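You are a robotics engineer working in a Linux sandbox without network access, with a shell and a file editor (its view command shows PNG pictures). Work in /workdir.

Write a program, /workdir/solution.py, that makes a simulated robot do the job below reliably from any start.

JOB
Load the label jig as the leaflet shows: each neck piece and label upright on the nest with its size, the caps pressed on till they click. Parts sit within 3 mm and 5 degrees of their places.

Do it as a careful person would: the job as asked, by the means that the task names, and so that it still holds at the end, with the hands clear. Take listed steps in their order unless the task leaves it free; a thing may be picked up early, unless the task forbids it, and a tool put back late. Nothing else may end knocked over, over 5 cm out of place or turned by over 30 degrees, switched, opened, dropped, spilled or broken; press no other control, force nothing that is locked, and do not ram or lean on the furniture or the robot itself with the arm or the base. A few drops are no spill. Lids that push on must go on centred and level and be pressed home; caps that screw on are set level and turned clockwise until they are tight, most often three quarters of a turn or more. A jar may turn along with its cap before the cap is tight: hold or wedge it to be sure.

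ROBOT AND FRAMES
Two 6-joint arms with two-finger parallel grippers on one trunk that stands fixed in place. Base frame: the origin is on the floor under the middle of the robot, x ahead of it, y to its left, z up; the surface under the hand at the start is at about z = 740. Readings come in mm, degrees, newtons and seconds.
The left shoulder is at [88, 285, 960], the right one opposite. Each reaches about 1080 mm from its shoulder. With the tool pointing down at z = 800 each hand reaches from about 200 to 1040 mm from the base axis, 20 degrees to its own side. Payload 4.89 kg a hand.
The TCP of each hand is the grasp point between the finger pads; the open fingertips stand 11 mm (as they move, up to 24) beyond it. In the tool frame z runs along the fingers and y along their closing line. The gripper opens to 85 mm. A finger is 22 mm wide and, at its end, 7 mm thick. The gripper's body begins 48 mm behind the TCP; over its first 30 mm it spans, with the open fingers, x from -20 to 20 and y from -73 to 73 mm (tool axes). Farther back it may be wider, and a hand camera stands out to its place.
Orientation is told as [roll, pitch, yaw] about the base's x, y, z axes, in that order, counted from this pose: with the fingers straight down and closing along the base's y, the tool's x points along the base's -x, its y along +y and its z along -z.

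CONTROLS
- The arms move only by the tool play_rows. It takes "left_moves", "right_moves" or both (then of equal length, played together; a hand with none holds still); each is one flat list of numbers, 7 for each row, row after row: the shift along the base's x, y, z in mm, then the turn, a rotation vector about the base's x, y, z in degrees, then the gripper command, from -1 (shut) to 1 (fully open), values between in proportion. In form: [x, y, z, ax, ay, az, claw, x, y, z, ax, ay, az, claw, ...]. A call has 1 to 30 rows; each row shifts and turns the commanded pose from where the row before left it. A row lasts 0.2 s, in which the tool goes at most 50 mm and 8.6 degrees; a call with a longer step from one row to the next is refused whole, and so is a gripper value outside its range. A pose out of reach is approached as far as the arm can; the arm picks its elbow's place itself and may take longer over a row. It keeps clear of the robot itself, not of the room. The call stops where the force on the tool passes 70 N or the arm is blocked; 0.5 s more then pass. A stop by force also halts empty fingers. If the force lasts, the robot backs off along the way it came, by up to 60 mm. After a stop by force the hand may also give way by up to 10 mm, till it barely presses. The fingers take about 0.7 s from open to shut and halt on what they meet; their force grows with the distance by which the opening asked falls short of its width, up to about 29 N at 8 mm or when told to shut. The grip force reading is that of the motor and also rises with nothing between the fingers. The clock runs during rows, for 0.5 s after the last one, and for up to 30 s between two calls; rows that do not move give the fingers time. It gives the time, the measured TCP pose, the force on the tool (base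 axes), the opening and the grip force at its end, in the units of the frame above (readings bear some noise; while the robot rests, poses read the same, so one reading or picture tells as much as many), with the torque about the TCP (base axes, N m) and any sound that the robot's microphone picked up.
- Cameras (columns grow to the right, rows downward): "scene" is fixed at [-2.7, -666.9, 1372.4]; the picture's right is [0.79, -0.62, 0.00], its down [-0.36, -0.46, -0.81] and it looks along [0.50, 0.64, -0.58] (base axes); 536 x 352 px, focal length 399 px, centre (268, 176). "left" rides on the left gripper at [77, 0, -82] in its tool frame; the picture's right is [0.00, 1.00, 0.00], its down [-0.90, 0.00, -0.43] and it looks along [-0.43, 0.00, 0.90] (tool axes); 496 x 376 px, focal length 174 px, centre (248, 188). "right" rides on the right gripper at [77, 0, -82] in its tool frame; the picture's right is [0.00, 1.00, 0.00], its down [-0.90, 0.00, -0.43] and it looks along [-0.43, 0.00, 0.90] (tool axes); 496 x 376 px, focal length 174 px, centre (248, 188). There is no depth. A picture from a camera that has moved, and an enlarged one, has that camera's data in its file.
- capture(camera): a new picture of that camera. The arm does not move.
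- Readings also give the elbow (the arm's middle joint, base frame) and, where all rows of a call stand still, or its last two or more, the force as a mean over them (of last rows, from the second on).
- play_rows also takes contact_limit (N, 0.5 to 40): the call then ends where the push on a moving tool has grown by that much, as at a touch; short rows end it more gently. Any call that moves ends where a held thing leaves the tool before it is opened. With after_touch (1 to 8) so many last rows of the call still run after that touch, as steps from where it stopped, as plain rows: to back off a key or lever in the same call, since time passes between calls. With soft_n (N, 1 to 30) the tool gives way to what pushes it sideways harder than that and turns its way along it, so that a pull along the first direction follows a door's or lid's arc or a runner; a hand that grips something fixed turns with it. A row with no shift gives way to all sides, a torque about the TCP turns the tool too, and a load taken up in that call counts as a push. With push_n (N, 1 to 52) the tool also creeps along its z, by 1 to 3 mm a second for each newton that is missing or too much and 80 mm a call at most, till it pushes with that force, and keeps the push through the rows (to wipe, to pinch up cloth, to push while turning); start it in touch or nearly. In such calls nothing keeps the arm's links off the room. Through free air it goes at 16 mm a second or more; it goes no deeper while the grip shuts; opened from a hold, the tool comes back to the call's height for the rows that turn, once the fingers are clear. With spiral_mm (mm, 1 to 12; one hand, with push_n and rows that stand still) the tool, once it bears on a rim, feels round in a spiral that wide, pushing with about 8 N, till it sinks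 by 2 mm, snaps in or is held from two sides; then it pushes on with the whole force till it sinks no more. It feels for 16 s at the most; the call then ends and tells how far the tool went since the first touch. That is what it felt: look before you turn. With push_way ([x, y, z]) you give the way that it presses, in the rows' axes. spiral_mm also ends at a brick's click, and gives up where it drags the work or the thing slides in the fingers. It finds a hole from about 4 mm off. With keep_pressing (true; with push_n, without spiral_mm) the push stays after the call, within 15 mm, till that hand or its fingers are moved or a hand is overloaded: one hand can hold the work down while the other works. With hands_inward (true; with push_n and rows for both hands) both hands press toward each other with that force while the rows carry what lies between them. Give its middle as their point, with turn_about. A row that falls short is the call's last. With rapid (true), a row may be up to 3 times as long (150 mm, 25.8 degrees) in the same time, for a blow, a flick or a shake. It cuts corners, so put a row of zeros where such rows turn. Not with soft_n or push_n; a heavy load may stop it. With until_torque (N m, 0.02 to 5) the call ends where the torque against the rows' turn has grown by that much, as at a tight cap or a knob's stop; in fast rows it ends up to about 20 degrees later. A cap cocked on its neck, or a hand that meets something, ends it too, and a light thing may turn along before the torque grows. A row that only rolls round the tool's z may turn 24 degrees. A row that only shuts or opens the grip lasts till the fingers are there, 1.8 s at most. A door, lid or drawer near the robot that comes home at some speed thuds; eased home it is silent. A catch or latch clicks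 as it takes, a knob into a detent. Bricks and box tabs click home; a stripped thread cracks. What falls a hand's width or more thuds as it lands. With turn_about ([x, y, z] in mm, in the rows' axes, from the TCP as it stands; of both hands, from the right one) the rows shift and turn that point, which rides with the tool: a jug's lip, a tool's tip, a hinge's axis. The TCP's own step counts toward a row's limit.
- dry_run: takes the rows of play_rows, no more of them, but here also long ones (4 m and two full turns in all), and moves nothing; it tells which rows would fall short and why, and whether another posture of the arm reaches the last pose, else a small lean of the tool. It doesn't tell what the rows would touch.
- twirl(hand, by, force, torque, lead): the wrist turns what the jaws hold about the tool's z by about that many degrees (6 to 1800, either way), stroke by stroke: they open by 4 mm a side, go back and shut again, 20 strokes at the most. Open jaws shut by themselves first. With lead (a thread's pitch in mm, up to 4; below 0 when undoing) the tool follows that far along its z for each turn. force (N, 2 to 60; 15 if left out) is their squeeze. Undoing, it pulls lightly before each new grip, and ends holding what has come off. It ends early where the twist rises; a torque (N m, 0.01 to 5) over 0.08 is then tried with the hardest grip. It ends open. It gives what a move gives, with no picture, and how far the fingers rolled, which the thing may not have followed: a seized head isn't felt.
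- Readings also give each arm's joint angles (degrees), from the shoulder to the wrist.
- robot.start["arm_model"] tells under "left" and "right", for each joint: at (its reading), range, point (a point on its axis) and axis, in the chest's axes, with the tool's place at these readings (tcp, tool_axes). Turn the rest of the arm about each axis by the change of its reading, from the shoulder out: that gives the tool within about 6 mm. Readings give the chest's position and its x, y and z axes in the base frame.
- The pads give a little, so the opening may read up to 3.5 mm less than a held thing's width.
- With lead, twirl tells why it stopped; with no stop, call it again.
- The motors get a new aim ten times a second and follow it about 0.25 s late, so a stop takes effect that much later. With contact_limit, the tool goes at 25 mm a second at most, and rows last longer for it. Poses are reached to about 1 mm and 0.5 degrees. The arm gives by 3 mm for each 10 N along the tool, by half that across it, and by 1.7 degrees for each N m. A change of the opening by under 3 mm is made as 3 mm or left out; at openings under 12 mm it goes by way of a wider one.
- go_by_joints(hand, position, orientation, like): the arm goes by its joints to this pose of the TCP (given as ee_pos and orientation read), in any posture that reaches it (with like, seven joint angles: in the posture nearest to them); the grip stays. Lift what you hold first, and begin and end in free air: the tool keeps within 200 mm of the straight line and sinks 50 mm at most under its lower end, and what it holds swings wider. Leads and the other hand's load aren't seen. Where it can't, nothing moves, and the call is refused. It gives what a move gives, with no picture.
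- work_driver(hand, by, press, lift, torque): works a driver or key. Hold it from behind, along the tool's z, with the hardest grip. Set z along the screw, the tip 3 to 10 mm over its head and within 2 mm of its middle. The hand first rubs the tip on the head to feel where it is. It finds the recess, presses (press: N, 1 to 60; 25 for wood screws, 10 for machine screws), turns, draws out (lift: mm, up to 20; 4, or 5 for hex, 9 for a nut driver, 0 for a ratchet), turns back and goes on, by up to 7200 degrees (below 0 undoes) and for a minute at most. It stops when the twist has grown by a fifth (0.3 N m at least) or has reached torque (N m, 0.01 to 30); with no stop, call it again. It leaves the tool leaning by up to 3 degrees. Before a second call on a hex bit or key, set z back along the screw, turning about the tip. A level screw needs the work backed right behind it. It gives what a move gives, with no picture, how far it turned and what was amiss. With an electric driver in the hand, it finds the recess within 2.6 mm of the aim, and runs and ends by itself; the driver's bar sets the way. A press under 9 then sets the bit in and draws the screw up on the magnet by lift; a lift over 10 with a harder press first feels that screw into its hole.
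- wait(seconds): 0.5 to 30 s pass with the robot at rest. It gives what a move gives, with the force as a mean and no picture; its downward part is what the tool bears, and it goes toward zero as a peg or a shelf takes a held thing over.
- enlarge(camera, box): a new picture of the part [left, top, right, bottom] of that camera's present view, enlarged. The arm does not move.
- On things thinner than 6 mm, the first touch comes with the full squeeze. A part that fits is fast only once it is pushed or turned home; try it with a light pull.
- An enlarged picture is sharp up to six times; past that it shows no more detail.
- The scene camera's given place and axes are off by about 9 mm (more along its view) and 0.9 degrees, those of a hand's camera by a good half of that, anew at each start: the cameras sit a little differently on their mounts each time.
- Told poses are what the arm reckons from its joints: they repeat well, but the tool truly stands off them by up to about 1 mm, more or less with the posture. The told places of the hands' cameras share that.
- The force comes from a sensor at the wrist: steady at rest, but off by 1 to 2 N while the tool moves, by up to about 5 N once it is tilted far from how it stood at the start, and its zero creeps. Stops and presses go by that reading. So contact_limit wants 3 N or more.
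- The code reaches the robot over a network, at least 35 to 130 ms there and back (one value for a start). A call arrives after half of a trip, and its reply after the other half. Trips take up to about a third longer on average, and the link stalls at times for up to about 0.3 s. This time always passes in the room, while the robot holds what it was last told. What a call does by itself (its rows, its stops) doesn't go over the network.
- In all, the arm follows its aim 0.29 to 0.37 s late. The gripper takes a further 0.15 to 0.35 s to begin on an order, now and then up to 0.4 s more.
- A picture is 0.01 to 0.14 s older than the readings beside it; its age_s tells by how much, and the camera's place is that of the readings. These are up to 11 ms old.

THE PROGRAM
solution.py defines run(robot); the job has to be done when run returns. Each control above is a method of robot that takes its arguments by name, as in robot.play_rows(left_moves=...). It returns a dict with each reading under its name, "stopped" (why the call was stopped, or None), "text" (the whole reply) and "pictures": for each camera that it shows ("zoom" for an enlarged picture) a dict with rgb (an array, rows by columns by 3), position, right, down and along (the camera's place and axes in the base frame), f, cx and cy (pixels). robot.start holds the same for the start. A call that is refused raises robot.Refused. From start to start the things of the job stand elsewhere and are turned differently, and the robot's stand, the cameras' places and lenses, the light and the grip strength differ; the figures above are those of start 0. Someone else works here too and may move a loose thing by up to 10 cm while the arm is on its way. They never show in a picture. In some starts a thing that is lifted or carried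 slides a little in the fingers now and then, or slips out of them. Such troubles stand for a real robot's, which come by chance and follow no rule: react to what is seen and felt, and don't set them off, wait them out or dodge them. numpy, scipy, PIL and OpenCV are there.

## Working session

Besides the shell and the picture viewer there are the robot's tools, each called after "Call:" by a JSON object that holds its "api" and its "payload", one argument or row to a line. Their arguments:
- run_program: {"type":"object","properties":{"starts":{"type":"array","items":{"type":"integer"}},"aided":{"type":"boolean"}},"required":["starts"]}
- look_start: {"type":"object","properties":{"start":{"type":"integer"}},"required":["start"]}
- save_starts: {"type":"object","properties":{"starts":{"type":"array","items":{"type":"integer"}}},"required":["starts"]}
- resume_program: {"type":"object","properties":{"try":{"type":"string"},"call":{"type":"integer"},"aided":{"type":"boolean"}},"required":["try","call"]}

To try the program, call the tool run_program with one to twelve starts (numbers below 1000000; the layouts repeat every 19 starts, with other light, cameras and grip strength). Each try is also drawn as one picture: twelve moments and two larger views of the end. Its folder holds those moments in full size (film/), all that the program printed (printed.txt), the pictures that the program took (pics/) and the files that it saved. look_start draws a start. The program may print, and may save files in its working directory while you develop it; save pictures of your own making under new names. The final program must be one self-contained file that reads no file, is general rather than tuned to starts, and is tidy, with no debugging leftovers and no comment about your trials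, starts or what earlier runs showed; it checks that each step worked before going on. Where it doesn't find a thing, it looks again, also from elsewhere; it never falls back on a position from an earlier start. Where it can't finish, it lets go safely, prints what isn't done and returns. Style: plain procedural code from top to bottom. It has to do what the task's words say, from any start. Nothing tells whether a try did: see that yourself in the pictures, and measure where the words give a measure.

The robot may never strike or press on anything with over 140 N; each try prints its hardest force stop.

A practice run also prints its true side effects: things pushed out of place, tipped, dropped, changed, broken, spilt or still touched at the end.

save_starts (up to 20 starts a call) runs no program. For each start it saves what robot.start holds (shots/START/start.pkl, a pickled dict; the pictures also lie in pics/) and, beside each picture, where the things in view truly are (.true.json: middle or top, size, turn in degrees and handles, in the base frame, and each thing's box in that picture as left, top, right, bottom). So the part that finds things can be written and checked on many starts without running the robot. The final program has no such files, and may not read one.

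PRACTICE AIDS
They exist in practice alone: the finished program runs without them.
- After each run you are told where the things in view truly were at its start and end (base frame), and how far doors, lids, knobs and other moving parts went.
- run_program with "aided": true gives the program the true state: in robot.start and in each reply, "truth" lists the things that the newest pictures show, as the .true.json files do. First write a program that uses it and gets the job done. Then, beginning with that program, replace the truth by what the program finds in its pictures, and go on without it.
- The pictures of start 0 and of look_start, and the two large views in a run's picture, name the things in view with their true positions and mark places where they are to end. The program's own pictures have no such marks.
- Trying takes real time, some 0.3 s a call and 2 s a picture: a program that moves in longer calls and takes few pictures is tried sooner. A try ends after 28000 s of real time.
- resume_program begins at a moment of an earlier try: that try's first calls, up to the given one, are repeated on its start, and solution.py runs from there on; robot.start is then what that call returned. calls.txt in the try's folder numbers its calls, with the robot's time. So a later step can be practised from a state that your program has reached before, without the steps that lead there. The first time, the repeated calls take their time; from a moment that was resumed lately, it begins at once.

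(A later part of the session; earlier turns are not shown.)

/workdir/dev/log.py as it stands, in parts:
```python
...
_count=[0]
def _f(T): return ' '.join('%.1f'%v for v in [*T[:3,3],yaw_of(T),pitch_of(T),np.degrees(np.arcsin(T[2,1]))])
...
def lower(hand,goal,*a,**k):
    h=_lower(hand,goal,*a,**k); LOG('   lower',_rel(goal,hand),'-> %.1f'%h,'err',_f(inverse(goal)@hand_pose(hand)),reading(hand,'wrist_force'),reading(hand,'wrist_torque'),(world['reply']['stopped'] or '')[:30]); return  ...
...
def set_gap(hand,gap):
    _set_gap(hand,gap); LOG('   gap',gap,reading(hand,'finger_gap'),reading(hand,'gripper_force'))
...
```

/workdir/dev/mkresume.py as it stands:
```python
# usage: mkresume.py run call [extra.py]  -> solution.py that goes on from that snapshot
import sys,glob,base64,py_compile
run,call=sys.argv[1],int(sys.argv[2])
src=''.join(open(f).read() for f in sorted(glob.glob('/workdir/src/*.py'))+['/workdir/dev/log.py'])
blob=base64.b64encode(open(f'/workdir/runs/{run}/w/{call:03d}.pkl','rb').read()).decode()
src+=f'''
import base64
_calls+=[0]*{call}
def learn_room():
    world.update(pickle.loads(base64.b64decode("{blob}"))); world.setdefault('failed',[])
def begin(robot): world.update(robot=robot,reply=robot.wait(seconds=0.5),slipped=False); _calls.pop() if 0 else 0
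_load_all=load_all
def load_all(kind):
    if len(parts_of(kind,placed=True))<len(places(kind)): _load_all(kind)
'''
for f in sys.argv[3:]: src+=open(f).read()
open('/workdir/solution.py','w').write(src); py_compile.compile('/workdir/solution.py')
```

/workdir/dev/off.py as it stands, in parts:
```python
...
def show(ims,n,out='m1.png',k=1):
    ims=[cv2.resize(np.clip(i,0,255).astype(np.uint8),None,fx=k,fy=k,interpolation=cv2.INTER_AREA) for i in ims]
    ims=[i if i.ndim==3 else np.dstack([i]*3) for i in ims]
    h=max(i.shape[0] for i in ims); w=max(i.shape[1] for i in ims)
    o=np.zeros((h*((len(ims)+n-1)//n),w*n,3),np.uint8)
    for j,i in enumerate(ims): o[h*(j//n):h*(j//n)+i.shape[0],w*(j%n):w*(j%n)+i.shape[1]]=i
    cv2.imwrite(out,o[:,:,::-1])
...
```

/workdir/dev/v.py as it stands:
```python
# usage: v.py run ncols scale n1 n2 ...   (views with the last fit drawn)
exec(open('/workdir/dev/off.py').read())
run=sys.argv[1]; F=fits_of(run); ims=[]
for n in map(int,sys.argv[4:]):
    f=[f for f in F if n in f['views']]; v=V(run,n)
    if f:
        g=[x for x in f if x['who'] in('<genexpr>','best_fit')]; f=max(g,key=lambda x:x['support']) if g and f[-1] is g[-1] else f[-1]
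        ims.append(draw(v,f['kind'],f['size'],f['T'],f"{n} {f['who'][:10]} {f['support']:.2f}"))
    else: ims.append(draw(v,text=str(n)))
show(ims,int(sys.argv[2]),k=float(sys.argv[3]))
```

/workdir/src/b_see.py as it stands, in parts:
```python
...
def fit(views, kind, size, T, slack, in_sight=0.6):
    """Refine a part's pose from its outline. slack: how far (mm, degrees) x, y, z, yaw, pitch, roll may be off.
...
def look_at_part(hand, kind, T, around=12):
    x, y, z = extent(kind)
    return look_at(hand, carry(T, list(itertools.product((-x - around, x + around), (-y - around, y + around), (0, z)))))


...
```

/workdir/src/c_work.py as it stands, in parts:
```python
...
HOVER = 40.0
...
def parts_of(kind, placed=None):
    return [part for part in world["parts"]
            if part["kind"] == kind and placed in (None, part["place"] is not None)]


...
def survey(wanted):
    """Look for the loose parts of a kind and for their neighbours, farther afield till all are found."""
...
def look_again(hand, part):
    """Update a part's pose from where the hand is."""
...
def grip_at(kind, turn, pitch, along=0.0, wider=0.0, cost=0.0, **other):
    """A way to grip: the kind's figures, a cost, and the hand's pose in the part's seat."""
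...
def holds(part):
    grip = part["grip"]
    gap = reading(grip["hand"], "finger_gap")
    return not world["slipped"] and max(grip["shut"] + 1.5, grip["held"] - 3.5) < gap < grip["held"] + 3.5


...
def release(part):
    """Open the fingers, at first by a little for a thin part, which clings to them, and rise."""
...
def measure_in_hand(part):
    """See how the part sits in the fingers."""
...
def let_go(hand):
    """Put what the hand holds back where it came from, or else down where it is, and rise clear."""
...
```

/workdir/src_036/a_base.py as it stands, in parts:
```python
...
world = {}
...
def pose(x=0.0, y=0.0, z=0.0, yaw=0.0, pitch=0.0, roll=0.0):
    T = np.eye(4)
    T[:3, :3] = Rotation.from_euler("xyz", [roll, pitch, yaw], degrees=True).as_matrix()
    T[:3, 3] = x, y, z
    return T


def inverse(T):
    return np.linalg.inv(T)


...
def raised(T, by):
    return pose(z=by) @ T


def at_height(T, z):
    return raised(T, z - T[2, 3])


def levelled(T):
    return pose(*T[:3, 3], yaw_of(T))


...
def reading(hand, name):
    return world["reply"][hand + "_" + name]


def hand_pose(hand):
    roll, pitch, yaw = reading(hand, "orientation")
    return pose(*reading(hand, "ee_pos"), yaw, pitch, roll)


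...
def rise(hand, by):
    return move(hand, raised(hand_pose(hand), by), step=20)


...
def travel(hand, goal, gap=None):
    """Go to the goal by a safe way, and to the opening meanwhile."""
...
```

```bash
cd /workdir && awk '$1>391 && $1<480' runs/038_start19/log.txt | grep -v "recognise\|label\|locate_tray" | cut -c1-200 | head -40; python3 dev/v.py 038_start36 4 0.7 210 211 214 217
```

```text
 391.4    lower 152.8 -219.3 15.1 -10.6 -0.0 0.0 -> 17.4 err -0.1 0.3 17.4 -0.1 -0.0 -0.2 [0.1, 0.5, -0.2] [-0.06, 0.03, 0.0] stopped in row 9 (right hand):
 391.4 TROUBLE take the fingers met something beside the cap
 391.4 let_go right call 515
 397.6 == load_one cap call 524
 397.6 examine ('cap', None) call 524
 405.0    cap [135, 136, 137] 140.2 -216.8 -2.8 -179.9 84.9 -1.0 tilt 95 s 0.88 bore 0.77 0.20
 405.0 take ('cap', None) call 560
 407.7    fit look_again [138] cap None | 140.6 -217.1 -3.7 176.7 82.7 -0.9 | d 0.0 -0.2 0.5 0.0 2.3 -0.7 | s 1.00
 410.9    lower 148.0 -218.4 15.8 -10.3 20.0 0.0 -> 0.8 err -1.0 0.0 0.5 -0.2 -0.1 0.1 [0.5, 0.3, 0.0] [-0.04, 0.11, -0.01] 
 412.3    gap 0.0 17.6 41.1
 413.6 set_down ('cap', None) call 567
 420.8    lower -41.7 -345.7 25.6 29.8 19.9 -0.0 -> -1.2 err 0.4 -0.0 -1.2 0.3 -0.1 0.2 [0.8, -0.7, 1.0] [0.13, 0.05, -0.12] stopped in row 20 (right hand)
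 422.3    gap 26.0 26.9 0.1
 423.5 == load_one cap call 574
 423.5 examine ('cap', None) call 574
 429.3    cap [139, 140, 141] -48.1 -350.2 5.3 -179.9 83.2 3.4 tilt 96 s 0.78 bore 0.96 0.20
 429.3 take ('cap', None) call 586
 433.1    fit look_again [142] cap None | -48.9 -350.6 4.2 -168.4 79.3 3.3 | d 1.3 -0.0 -0.9 0.0 4.2 0.6 | s 0.98
 436.2    lower -26.8 -337.9 19.9 30.0 57.0 0.0 -> -0.4 err 0.7 0.3 0.3 0.2 0.0 -0.2 [0.4, -1.7, 0.3] [0.12, 0.02, -0.38] 
 437.6    gap 0.0 17.6 40.6
 438.9 set_down ('cap', None) call 593
 447.6    lower -5.7 -354.5 23.8 60.1 -33.0 -0.0 -> -2.2 err -0.6 -0.4 -2.2 -0.1 0.2 -0.2 [0.3, 2.1, -0.2] [-0.14, 0.03, 0.03] stopped in row 20 (right hand)
 449.0    gap 26.0 26.9 0.1
 450.3 == load_one cap call 608
 450.3 examine ('cap', None) call 608
 456.8    cap [143, 144, 145] 1.6 -343.5 -4.8 0.1 -0.2 -0.1 tilt 0 s 0.90 bore 0.20 -0.01
 456.8 take ('cap', None) call 620
 460.1    fit look_again [146] cap None | 1.6 -343.5 -4.0 0.1 -0.2 -0.1 | d 0.0 0.0 0.0 0.0 0.0 0.0 | s 0.00
 460.1 TROUBLE take a cap is not where it was
 460.1 let_go right call 624
 465.8 == load_one cap call 633
 465.8 survey cap call 633
 468.6    cap [150] -126.2 -260.6 -6.6 0.1 -0.3 -0.4 tilt 0 s 0.79 bore 0.20 -inf
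 468.6    cap [151] -24.7 -263.1 -7.7 0.1 -0.4 -0.7 tilt 1 s 0.85 bore 0.20 -0.11
 468.6    cap [152] 38.1 -285.8 -8.1 0.1 0.4 -0.4 tilt 1 s 0.86 bore 0.20 -0.11
 473.1    cap [158] -199.0 -246.9 -8.4 0.1 -0.7 -0.6 tilt 1 s 0.86 bore 0.20 -0.13
 473.1 examine ('cap', None) call 649
 479.4    cap [159, 160, 161] -24.4 -264.2 -4.4 0.1 -0.1 -0.1 tilt 0 s 0.93 bore 0.20 -0.05
 479.4 take ('cap', None) call 661
```

View /workdir/m1.png

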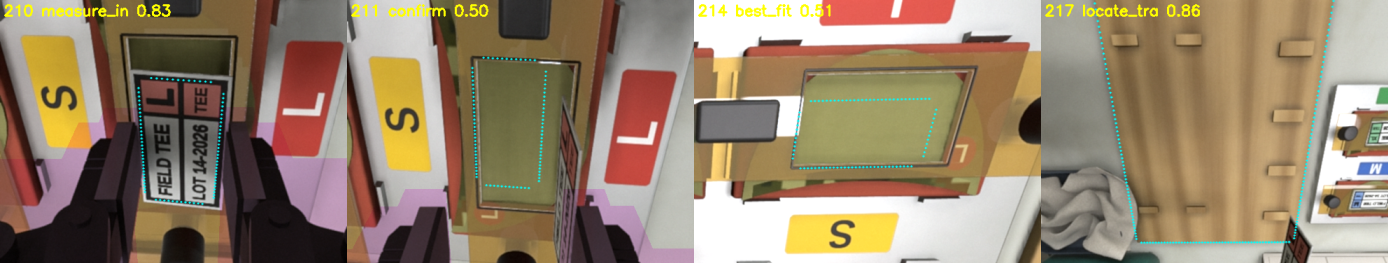

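```bash
cd /workdir && cat > dev/exp_stick.py <<'E'

def load_all(kind):
    if kind!='label': return
    survey('label'); hand='right'
    rng=np.random.default_rng(1)
    labs=[p for p in parts_of('label') if p['size']!='L']
    for trial in range(27):
        p=labs[trial//9]; roll=(5,-5,3)[trial%3]; tips=(-4.3,-3.3,-5.3)[trial//3%3]
        g=grip_at('label',0,0,tips=tips)
        g['pose']=pose(roll=roll)@g['pose']
        try:
            look_again(hand,p) if trial%9 else 0
            seat=levelled(p['T']); seat=at_height(seat,world['tray'][hand][2,3]+7); goal=seat@g['pose']
            travel(hand,raised(goal,HOVER),gap=37); look_again(hand,p)
            seat=at_height(levelled(p['T']),seat[2,3]); p['T']=seat; goal=seat@g['pose']
            lower(hand,goal,step=4); set_gap(hand,25)
            p.update(grip=g,in_hand=inverse(hand_pose(hand))@p['T'],home=p['T']); world.update(held=p,slipped=False)
            rise(hand,10)
            if not holds(p): print(trial,roll,tips,'no hold',reading(hand,'finger_gap')); set_gap(hand,37); world['held']=None; rise(hand,40); continue
            measure_in_hand(p); ih=p['in_hand']
            home=world['tray'][hand]@pose(dict(M=115,XL=45,S=-25)[p['size']],98,7,-90)
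            lower(hand,raised(home,5)@inverse(ih)); release(p)
            T,s=fit([look_at_part(hand,'label',home)],'label',p['size'],home,(6,6,1,6,1.5,1.5))
            print(trial,p['size'],'roll',roll,'tips',tips,'in hand',_f(ih@pose(z=0)),'->',_f(inverse(home)@T),'s %.2f'%s,'view',_count[0],'call',len(_calls))
            p['T']=T
        except Trouble as e:
            print(trial,'trouble',e); let_go(hand)
E
python3 dev/mkresume.py 030_start22 466 dev/exp_stick.py; grep -c "left the tool" runs/030_start22/log.txt; grep -n "" runs/036_start22/calls.txt | sed -n 850,862p | cut -c1-150
```

```text
0
850:850 775.0 s enlarge
851:851 778.1 s play_rows
852:852 779.7 s play_rows
853:853 780.8 s play_rows
854:854 780.9 s dry_run
855:855 781.0 s dry_run
856:856 785.4 s play_rows
857:857 785.5 s enlarge
858:858 785.6 s enlarge
859:859 787.5 s play_rows
860:860 789.0 s play_rows
861:861 790.0 s play_rows
862:862 791.3 s play_rows
```

Call:
{"api": "resume_program", "payload": {
  "try": "030_start22",
  "call": 466
}}

```text
start 22: the program ran to its end; ended at 743 s after 277 calls; force stops 1, the hardest at 70 N; side effects: none; picture: runs/039_start22/film.png
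truly, at the start (base frame, mm): label jig plate middle [445.0, 0.0, 757.0], turned -90.0 degrees; silicone pad middle [368.0, 364.0, 752.0], turned -90.0 degrees; small neck piece middle [535.0, 227.0, 756.0], turned -90.0 degrees; small neck label middle [373.0, -194.0, 755.0], turned -90.0 degrees; silicone pad middle [368.0, 226.0, 752.0], turned -90.0 degrees; medium neck piece middle [452.0, 227.0, 756.0], turned -90.0 degrees; medium neck label middle [513.0, -193.0, 755.0], turned -90.0 degrees; silicone pad middle [265.0, 428.0, 752.0], turned -85.0 degrees; large neck piece middle [535.0, 363.0, 756.0], turned -90.0 degrees; large neck label middle [303.0, -194.0, 755.0], turned -90.0 degrees; silicone pad middle [282.0, 226.0, 752.0], turned -90.0 degrees; extra large neck piece middle [452.0, 363.0, 756.0], turned -90.0 degrees; extra large neck label middle [443.0, -193.0, 755.0], turned -90.0 degrees; window guide middle [398.0, -322.0, 765.0], turned 0.0 degrees; window guide middle [399.0, -397.0, 765.0], turned 0.0 degrees; clamp cap middle [544.0, -259.0, 756.0], turned -166.0 degrees
truly, at the end (base frame, mm): label jig plate middle [445.0, 0.0, 757.0], turned -90.0 degrees; silicone pad middle [497.0, 60.0, 756.0], turned -90.0 degrees; small neck piece middle [496.0, 60.0, 761.0], turned -90.0 degrees; small neck label middle [386.0, -193.0, 748.0], turned -88.0 degrees; silicone pad middle [497.0, -60.0, 756.0], turned -90.0 degrees; medium neck piece middle [498.0, -60.0, 761.0], turned -90.0 degrees; medium neck label middle [524.0, -191.0, 752.0], turned -89.0 degrees; silicone pad middle [408.0, 59.0, 756.0], turned -90.0 degrees; large neck piece middle [407.0, 60.0, 761.0], turned -91.0 degrees; large neck label middle [293.0, -196.0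, 755.0], turned -89.0 degrees; silicone pad middle [407.0, -59.0, 756.0], turned -90.0 degrees; extra large neck piece middle [407.0, -60.0, 761.0], turned -90.0 degrees; extra large neck label middle [418.0, -190.0, 753.0], turned -89.0 degrees; window guide middle [496.0, -1.0, 772.0], turned -90.0 degrees; window guide middle [407.0, 1.0, 772.0], turned 90.0 degrees; clamp cap middle [406.0, -124.0, 773.0], turned -166.0 degrees
0 S roll 5 tips -4.3 in hand 0.3 0.5 -19.6 -0.4 -0.5 -4.8 -> 0.1 0.6 0.0 0.6 -0.4 -0.1 s 1.00 view 9 call 493
1 -5 -4.3 no hold 25.2
2 S roll 3 tips -4.3 in hand 0.3 0.4 -19.2 -0.5 -0.1 -2.2 -> 0.3 0.1 -0.1 0.6 -0.4 -0.1 s 1.00 view 15 call 515
3 5 -3.3 no hold 24.8
4 -5 -3.3 no hold 25.5
5 3 -3.3 no hold 25.5
6 5 -5.3 no hold 25.5
7 -5 -5.3 no hold 24.4
8 3 -5.3 no hold 25.5
9 5 -4.3 no hold 24.8
10 XL roll -5 tips -4.3 in hand 0.5 0.4 -19.5 -0.1 -0.3 6.4 -> -0.2 0.9 -0.7 0.2 -0.3 0.7 s 0.66 view 33 call 591
11 3 -4.3 no hold 24.4
12 5 -3.3 no hold 24.4
13 -5 -3.3 no hold 24.4
14 3 -3.3 no hold 24.4
15 5 -5.3 no hold 24.4
16 -5 -5.3 no hold 24.4
17 3 -5.3 no hold 24.4
18 M roll 5 tips -4.3 in hand 0.3 0.4 -19.3 -0.4 -0.1 -5.2 -> -0.3 -1.4 -0.9 0.8 0.5 -0.9 s 0.49 view 51 call 667
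19 -5 -4.3 no hold 24.8
20 3 -4.3 no hold 24.8
21 5 -3.3 no hold 24.8
22 -5 -3.3 no hold 24.8
23 3 -3.3 no hold 24.8
24 5 -5.3 no hold 24.8
25 -5 -5.3 no hold 24.8
26 3 -5.3 no hold 24.8
The jig is loaded.
```

```bash
cd /workdir; grep -c "left the tool" runs/036_start22/log.txt; cat > solution.py <<'E'
import numpy as np, cv2
def run(robot):
    def pic(n):
        p=robot.enlarge(camera='right',box=[168.,90.,328.,211.])['pictures']['zoom']; cv2.imwrite('s%d.png'%n,np.asarray(p['rgb'])[:,:,::-1])
    def go(rows,gap):
        r=robot.play_rows(right_moves=[float(v) for row in rows for v in (*row,gap/42.5-1)]); print(gap,r['right_finger_gap'],r['right_ee_pos'],r['right_wrist_force'],r['stopped'])
    S=[0]*6
    pic(0); go([S,S],31.2); pic(1); go([S,S],34); pic(2); go([[0,0,5,0,0,0],S],34); pic(3); go([[0,0,10,0,0,0],S],34); pic(4); go([[0,0,25,0,0,0],S],34); pic(5)
    go([S,S],60); pic(6); go([S,S],85); pic(7)
E
```

```text
0
```

Call:
{"api": "resume_program", "payload": {
  "try": "036_start22",
  "call": 859
}}

```text
start 22: the program ran to its end; ended at 798 s after 15 calls; force stops 0; side effects: none; picture: runs/040_start22/film.png
truly, at the start (base frame, mm): label jig plate middle [445.0, 0.0, 757.0], turned -90.0 degrees; silicone pad middle [368.0, 364.0, 752.0], turned -90.0 degrees; small neck piece middle [535.0, 227.0, 756.0], turned -90.0 degrees; small neck label middle [373.0, -194.0, 755.0], turned -90.0 degrees; silicone pad middle [368.0, 226.0, 752.0], turned -90.0 degrees; medium neck piece middle [452.0, 227.0, 756.0], turned -90.0 degrees; medium neck label middle [513.0, -193.0, 755.0], turned -90.0 degrees; silicone pad middle [265.0, 428.0, 752.0], turned -85.0 degrees; large neck piece middle [535.0, 363.0,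 756.0], turned -90.0 degrees; large neck label middle [303.0, -194.0, 755.0], turned -90.0 degrees; silicone pad middle [282.0, 226.0, 752.0], turned -90.0 degrees; extra large neck piece middle [452.0, 363.0, 756.0], turned -90.0 degrees; extra large neck label middle [443.0, -193.0, 755.0], turned -90.0 degrees; window guide middle [398.0, -322.0, 765.0], turned 0.0 degrees; window guide middle [399.0, -397.0, 765.0], turned 0.0 degrees; clamp cap middle [544.0, -259.0, 756.0], turned -166.0 degrees
truly, at the end (base frame, mm): label jig plate middle [445.0, 0.0, 757.0], turned -90.0 degrees; silicone pad middle [497.0, 60.0, 756.0], turned -90.0 degrees; small neck piece middle [497.0, 60.0, 761.0], turned -90.0 degrees; small neck label middle [496.0, 60.0, 762.0], turned -89.0 degrees; silicone pad middle [498.0, -60.0, 756.0], turned -90.0 degrees; medium neck piece middle [497.0, -58.0, 761.0], turned -90.0 degrees; medium neck label middle [496.0, -60.0, 762.0], turned -90.0 degrees; silicone pad middle [407.0, 60.0, 756.0], turned -90.0 degrees; large neck piece middle [407.0, 60.0, 761.0], turned -90.0 degrees; large neck label middle [449.0, 73.0, 800.0], turned 0.0 degrees; silicone pad middle [407.0, -60.0, 756.0], turned -90.0 degrees; extra large neck piece middle [407.0, -60.0, 761.0], turned -89.0 degrees; extra large neck label middle [408.0, -59.0, 765.0], turned -9.0 degrees; window guide middle [497.0, 0.0, 772.0], turned 90.0 degrees; window guide middle [407.0, 1.0, 772.0], turned -90.0 degrees; clamp cap middle [406.0, -124.0, 773.0], turned -166.0 degrees
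31.2 30.7 [405.9, 84.1, 788.8] [0.4, 0.4, 0.3] None
34 34.0 [406.0, 84.1, 788.8] [0.6, 0.5, 0.3] None
34 34.0 [405.8, 84.1, 793.0] [0.8, 0.6, -0.2] None
34 34.0 [405.7, 84.1, 804.0] [0.5, 0.6, -0.9] None
34 34.0 [405.9, 84.2, 828.5] [0.3, 0.0, -0.5] None
60 59.9 [405.9, 84.1, 828.5] [0.2, -0.2, -0.4] None
85 84.7 [405.9, 84.1, 828.5] [0.2, -0.4, -0.4] None
```

```bash
cd /workdir && ls runs/040_start22 && python3 - <<'E'
exec(open('/workdir/dev/off.py').read())
show([cv2.imread(f'runs/040_start22/s{n}.png')[:,:,::-1]*1.4 for n in range(8)],4,k=.7)
E
```

```text
calls.txt
film
film.png
pics
printed.txt
s0.png
s1.png
s2.png
s3.png
s4.png
s5.png
s6.png
s7.png
solution.py
```

View /workdir/m1.png

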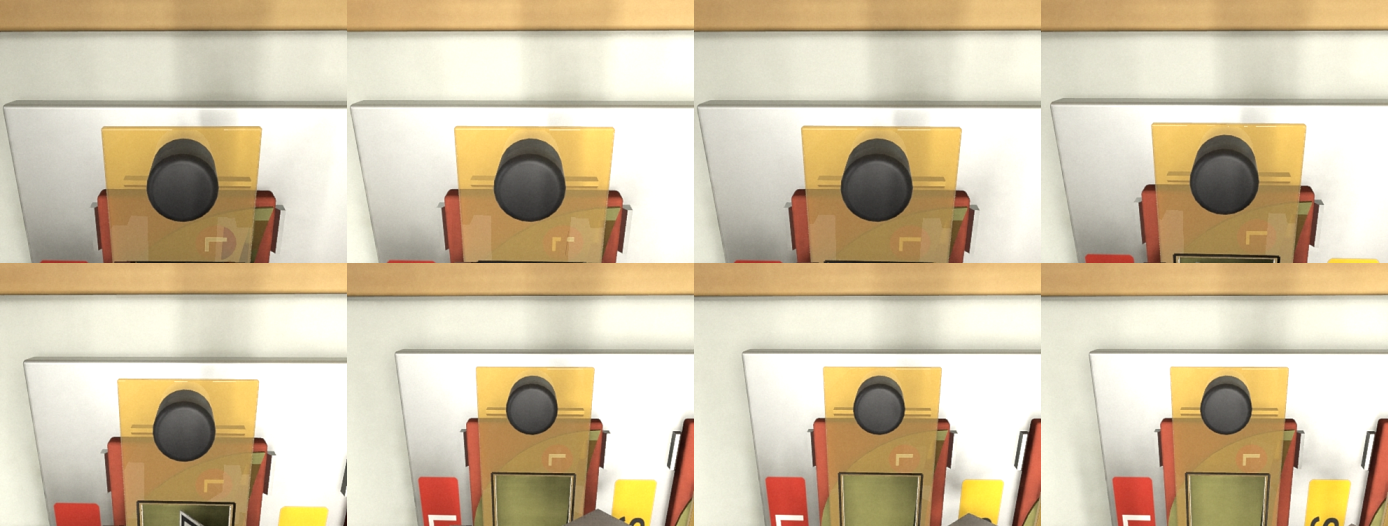

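```bash
cd /workdir && sed -i 's/box=\[168.,90.,328.,211.\]/box=[158.,185.,338.,321.]/' solution.py
```

```text
(no output)
```

Call:
{"api": "resume_program", "payload": {
  "try": "036_start22",
  "call": 859
}}

```text
start 22: the program ran to its end; ended at 797 s after 15 calls; force stops 0; side effects: lj label l is still touched; picture: runs/041_start22/film.png
truly, at the start (base frame, mm): label jig plate middle [445.0, 0.0, 757.0], turned -90.0 degrees; silicone pad middle [368.0, 364.0, 752.0], turned -90.0 degrees; small neck piece middle [535.0, 227.0, 756.0], turned -90.0 degrees; small neck label middle [373.0, -194.0, 755.0], turned -90.0 degrees; silicone pad middle [368.0, 226.0, 752.0], turned -90.0 degrees; medium neck piece middle [452.0, 227.0, 756.0], turned -90.0 degrees; medium neck label middle [513.0, -193.0, 755.0], turned -90.0 degrees; silicone pad middle [265.0, 428.0, 752.0], turned -85.0 degrees; large neck piece middle [535.0, 363.0, 756.0], turned -90.0 degrees; large neck label middle [303.0, -194.0, 755.0], turned -90.0 degrees; silicone pad middle [282.0, 226.0, 752.0], turned -90.0 degrees; extra large neck piece middle [452.0, 363.0, 756.0], turned -90.0 degrees; extra large neck label middle [443.0, -193.0, 755.0], turned -90.0 degrees; window guide middle [398.0, -322.0, 765.0], turned 0.0 degrees; window guide middle [399.0, -397.0, 765.0], turned 0.0 degrees; clamp cap middle [544.0, -259.0, 756.0], turned -166.0 degrees
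truly, at the end (base frame, mm): label jig plate middle [445.0, 0.0, 757.0], turned -90.0 degrees; silicone pad middle [497.0, 60.0, 756.0], turned -90.0 degrees; small neck piece middle [497.0, 60.0, 761.0], turned -90.0 degrees; small neck label middle [496.0, 60.0, 762.0], turned -89.0 degrees; silicone pad middle [498.0, -60.0, 756.0], turned -90.0 degrees; medium neck piece middle [497.0, -58.0, 761.0], turned -90.0 degrees; medium neck label middle [496.0, -60.0, 762.0], turned -90.0 degrees; silicone pad middle [407.0, 60.0, 756.0], turned -90.0 degrees; large neck piece middle [407.0, 60.0, 761.0], turned -90.0 degrees; large neck label middle [448.0, 73.0, 800.0], turned 0.0 degrees; silicone pad middle [407.0, -60.0, 756.0], turned -90.0 degrees; extra large neck piece middle [407.0, -60.0, 761.0], turned -89.0 degrees; extra large neck label middle [408.0, -59.0, 765.0], turned -9.0 degrees; window guide middle [497.0, 0.0, 772.0], turned 90.0 degrees; window guide middle [407.0, 1.0, 772.0], turned -90.0 degrees; clamp cap middle [406.0, -124.0, 773.0], turned -166.0 degrees
31.2 30.7 [405.9, 84.1, 788.8] [0.4, 0.4, 0.3] None
34 34.0 [405.9, 84.1, 788.8] [0.8, 0.4, 0.1] None
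34 34.0 [405.7, 84.1, 793.2] [0.4, 0.5, -0.6] None
34 34.0 [405.9, 84.3, 803.6] [0.5, 0.1, -0.7] None
34 34.0 [405.9, 84.3, 828.2] [0.1, 0.5, -0.4] None
60 59.9 [405.8, 84.3, 828.3] [-0.1, 0.6, -0.8] None
85 84.7 [405.8, 84.3, 828.3] [-0.2, 0.4, -0.4] None
```

```bash
cd /workdir && cat > dev/s.py <<'E'
exec(open('/workdir/dev/off.py').read())
d=sorted(glob.glob('/workdir/runs/*'))[-1]
show([cv2.imread(f)[:,:,::-1]*1.4 for f in sorted(glob.glob(d+'/s[0-9]*.png'))],4,k=.7)
E
python3 dev/s.py
```

```text
(no output)
```

View /workdir/m1.png

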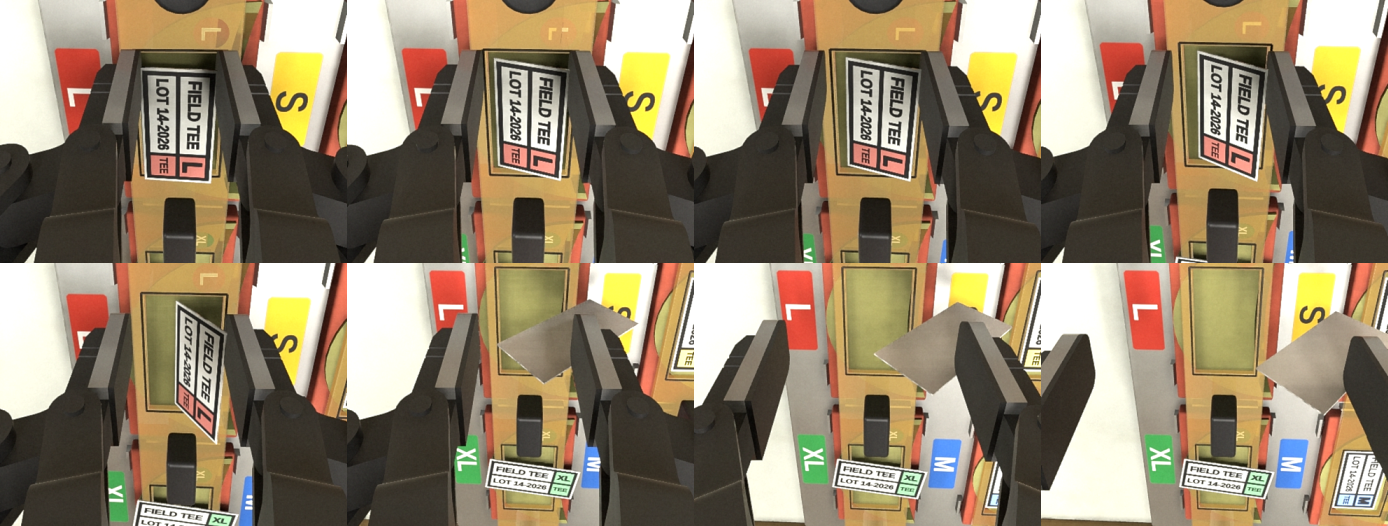

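```bash
cd /workdir; python3 - <<'E'
s=open('solution.py').read()
a=s.index("    pic(0)")
s=s[:a]+'''    go([S,S],31.2); go([[1.2,0,1.2,0,0,0],S],31.2); pic(0)
    for n,g in enumerate((24,17,10,3)):
        go([S,S],g); go([[3.5,0,0,0,0,0],S],g); pic(n+1)
    go([[0,0,3,0,0,0],S],3); pic(5); go([[-14,0,25,0,0,0],S],3); pic(6); go([S,S],60); pic(7)
'''
open('solution.py','w').write(s)
E
```

```text
(no output)
```

Call:
{"api": "resume_program", "payload": {
  "try": "036_start22",
  "call": 859
}}

```text
start 22: the program ran to its end; ended at 804 s after 21 calls; force stops 0; side effects: none; picture: runs/042_start22/film.png
truly, at the start (base frame, mm): label jig plate middle [445.0, 0.0, 757.0], turned -90.0 degrees; silicone pad middle [368.0, 364.0, 752.0], turned -90.0 degrees; small neck piece middle [535.0, 227.0, 756.0], turned -90.0 degrees; small neck label middle [373.0, -194.0, 755.0], turned -90.0 degrees; silicone pad middle [368.0, 226.0, 752.0], turned -90.0 degrees; medium neck piece middle [452.0, 227.0, 756.0], turned -90.0 degrees; medium neck label middle [513.0, -193.0, 755.0], turned -90.0 degrees; silicone pad middle [265.0, 428.0, 752.0], turned -85.0 degrees; large neck piece middle [535.0, 363.0, 756.0], turned -90.0 degrees; large neck label middle [303.0, -194.0, 755.0], turned -90.0 degrees; silicone pad middle [282.0, 226.0, 752.0], turned -90.0 degrees; extra large neck piece middle [452.0, 363.0, 756.0], turned -90.0 degrees; extra large neck label middle [443.0, -193.0, 755.0], turned -90.0 degrees; window guide middle [398.0, -322.0, 765.0], turned 0.0 degrees; window guide middle [399.0, -397.0, 765.0], turned 0.0 degrees; clamp cap middle [544.0, -259.0, 756.0], turned -166.0 degrees
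truly, at the end (base frame, mm): label jig plate middle [445.0, 0.0, 757.0], turned -90.0 degrees; silicone pad middle [497.0, 60.0, 756.0], turned -90.0 degrees; small neck piece middle [497.0, 60.0, 761.0], turned -90.0 degrees; small neck label middle [496.0, 60.0, 762.0], turned -89.0 degrees; silicone pad middle [498.0, -60.0, 756.0], turned -90.0 degrees; medium neck piece middle [497.0, -58.0, 761.0], turned -90.0 degrees; medium neck label middle [496.0, -60.0, 762.0], turned -90.0 degrees; silicone pad middle [407.0, 60.0, 756.0], turned -90.0 degrees; large neck piece middle [403.0, 60.0, 761.0], turned -86.0 degrees; large neck label middle [404.0, 60.0, 762.0], turned -90.0 degrees; silicone pad middle [407.0, -60.0, 756.0], turned -90.0 degrees; extra large neck piece middle [407.0, -60.0, 761.0], turned -89.0 degrees; extra large neck label middle [408.0, -59.0, 765.0], turned -9.0 degrees; window guide middle [497.0, 0.0, 772.0], turned 90.0 degrees; window guide middle [406.0, 1.0, 772.0], turned -90.0 degrees; clamp cap middle [406.0, -124.0, 773.0], turned -166.0 degrees
31.2 30.7 [405.9, 84.1, 788.8] [0.6, 0.5, 0.5] None
31.2 30.7 [406.8, 84.5, 789.7] [0.6, 0.3, 0.1] None
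24 24.1 [406.8, 84.5, 789.7] [0.7, 0.4, 0.1] None
24 24.1 [410.3, 84.4, 789.9] [0.6, 0.2, 0.0] None
17 16.6 [410.3, 84.4, 789.9] [0.5, 0.2, 0.0] None
17 16.6 [413.7, 84.4, 790.0] [0.0, 0.0, 0.0] None
10 10.0 [413.7, 84.4, 790.0] [0.1, 0.0, 0.0] None
10 10.0 [417.2, 84.2, 790.1] [0.3, -0.2, -0.1] None
3 1.9 [417.9, 84.1, 789.6] [0.5, 0.6, -0.4] stopped in row 1 (right hand): the held thing left the tool; the commanded pose is now the measured one
3 1.9 [421.2, 84.0, 789.6] [0.2, -0.3, 0.0] None
3 1.9 [421.0, 83.9, 793.1] [0.5, -0.7, -0.6] None
3 1.9 [407.7, 84.2, 817.4] [0.1, 0.5, -0.9] None
60 60.3 [407.7, 84.2, 817.3] [0.1, 0.2, -0.6] None
```

```bash
cd /workdir && python3 dev/s.py
```

```text
(no output)
```

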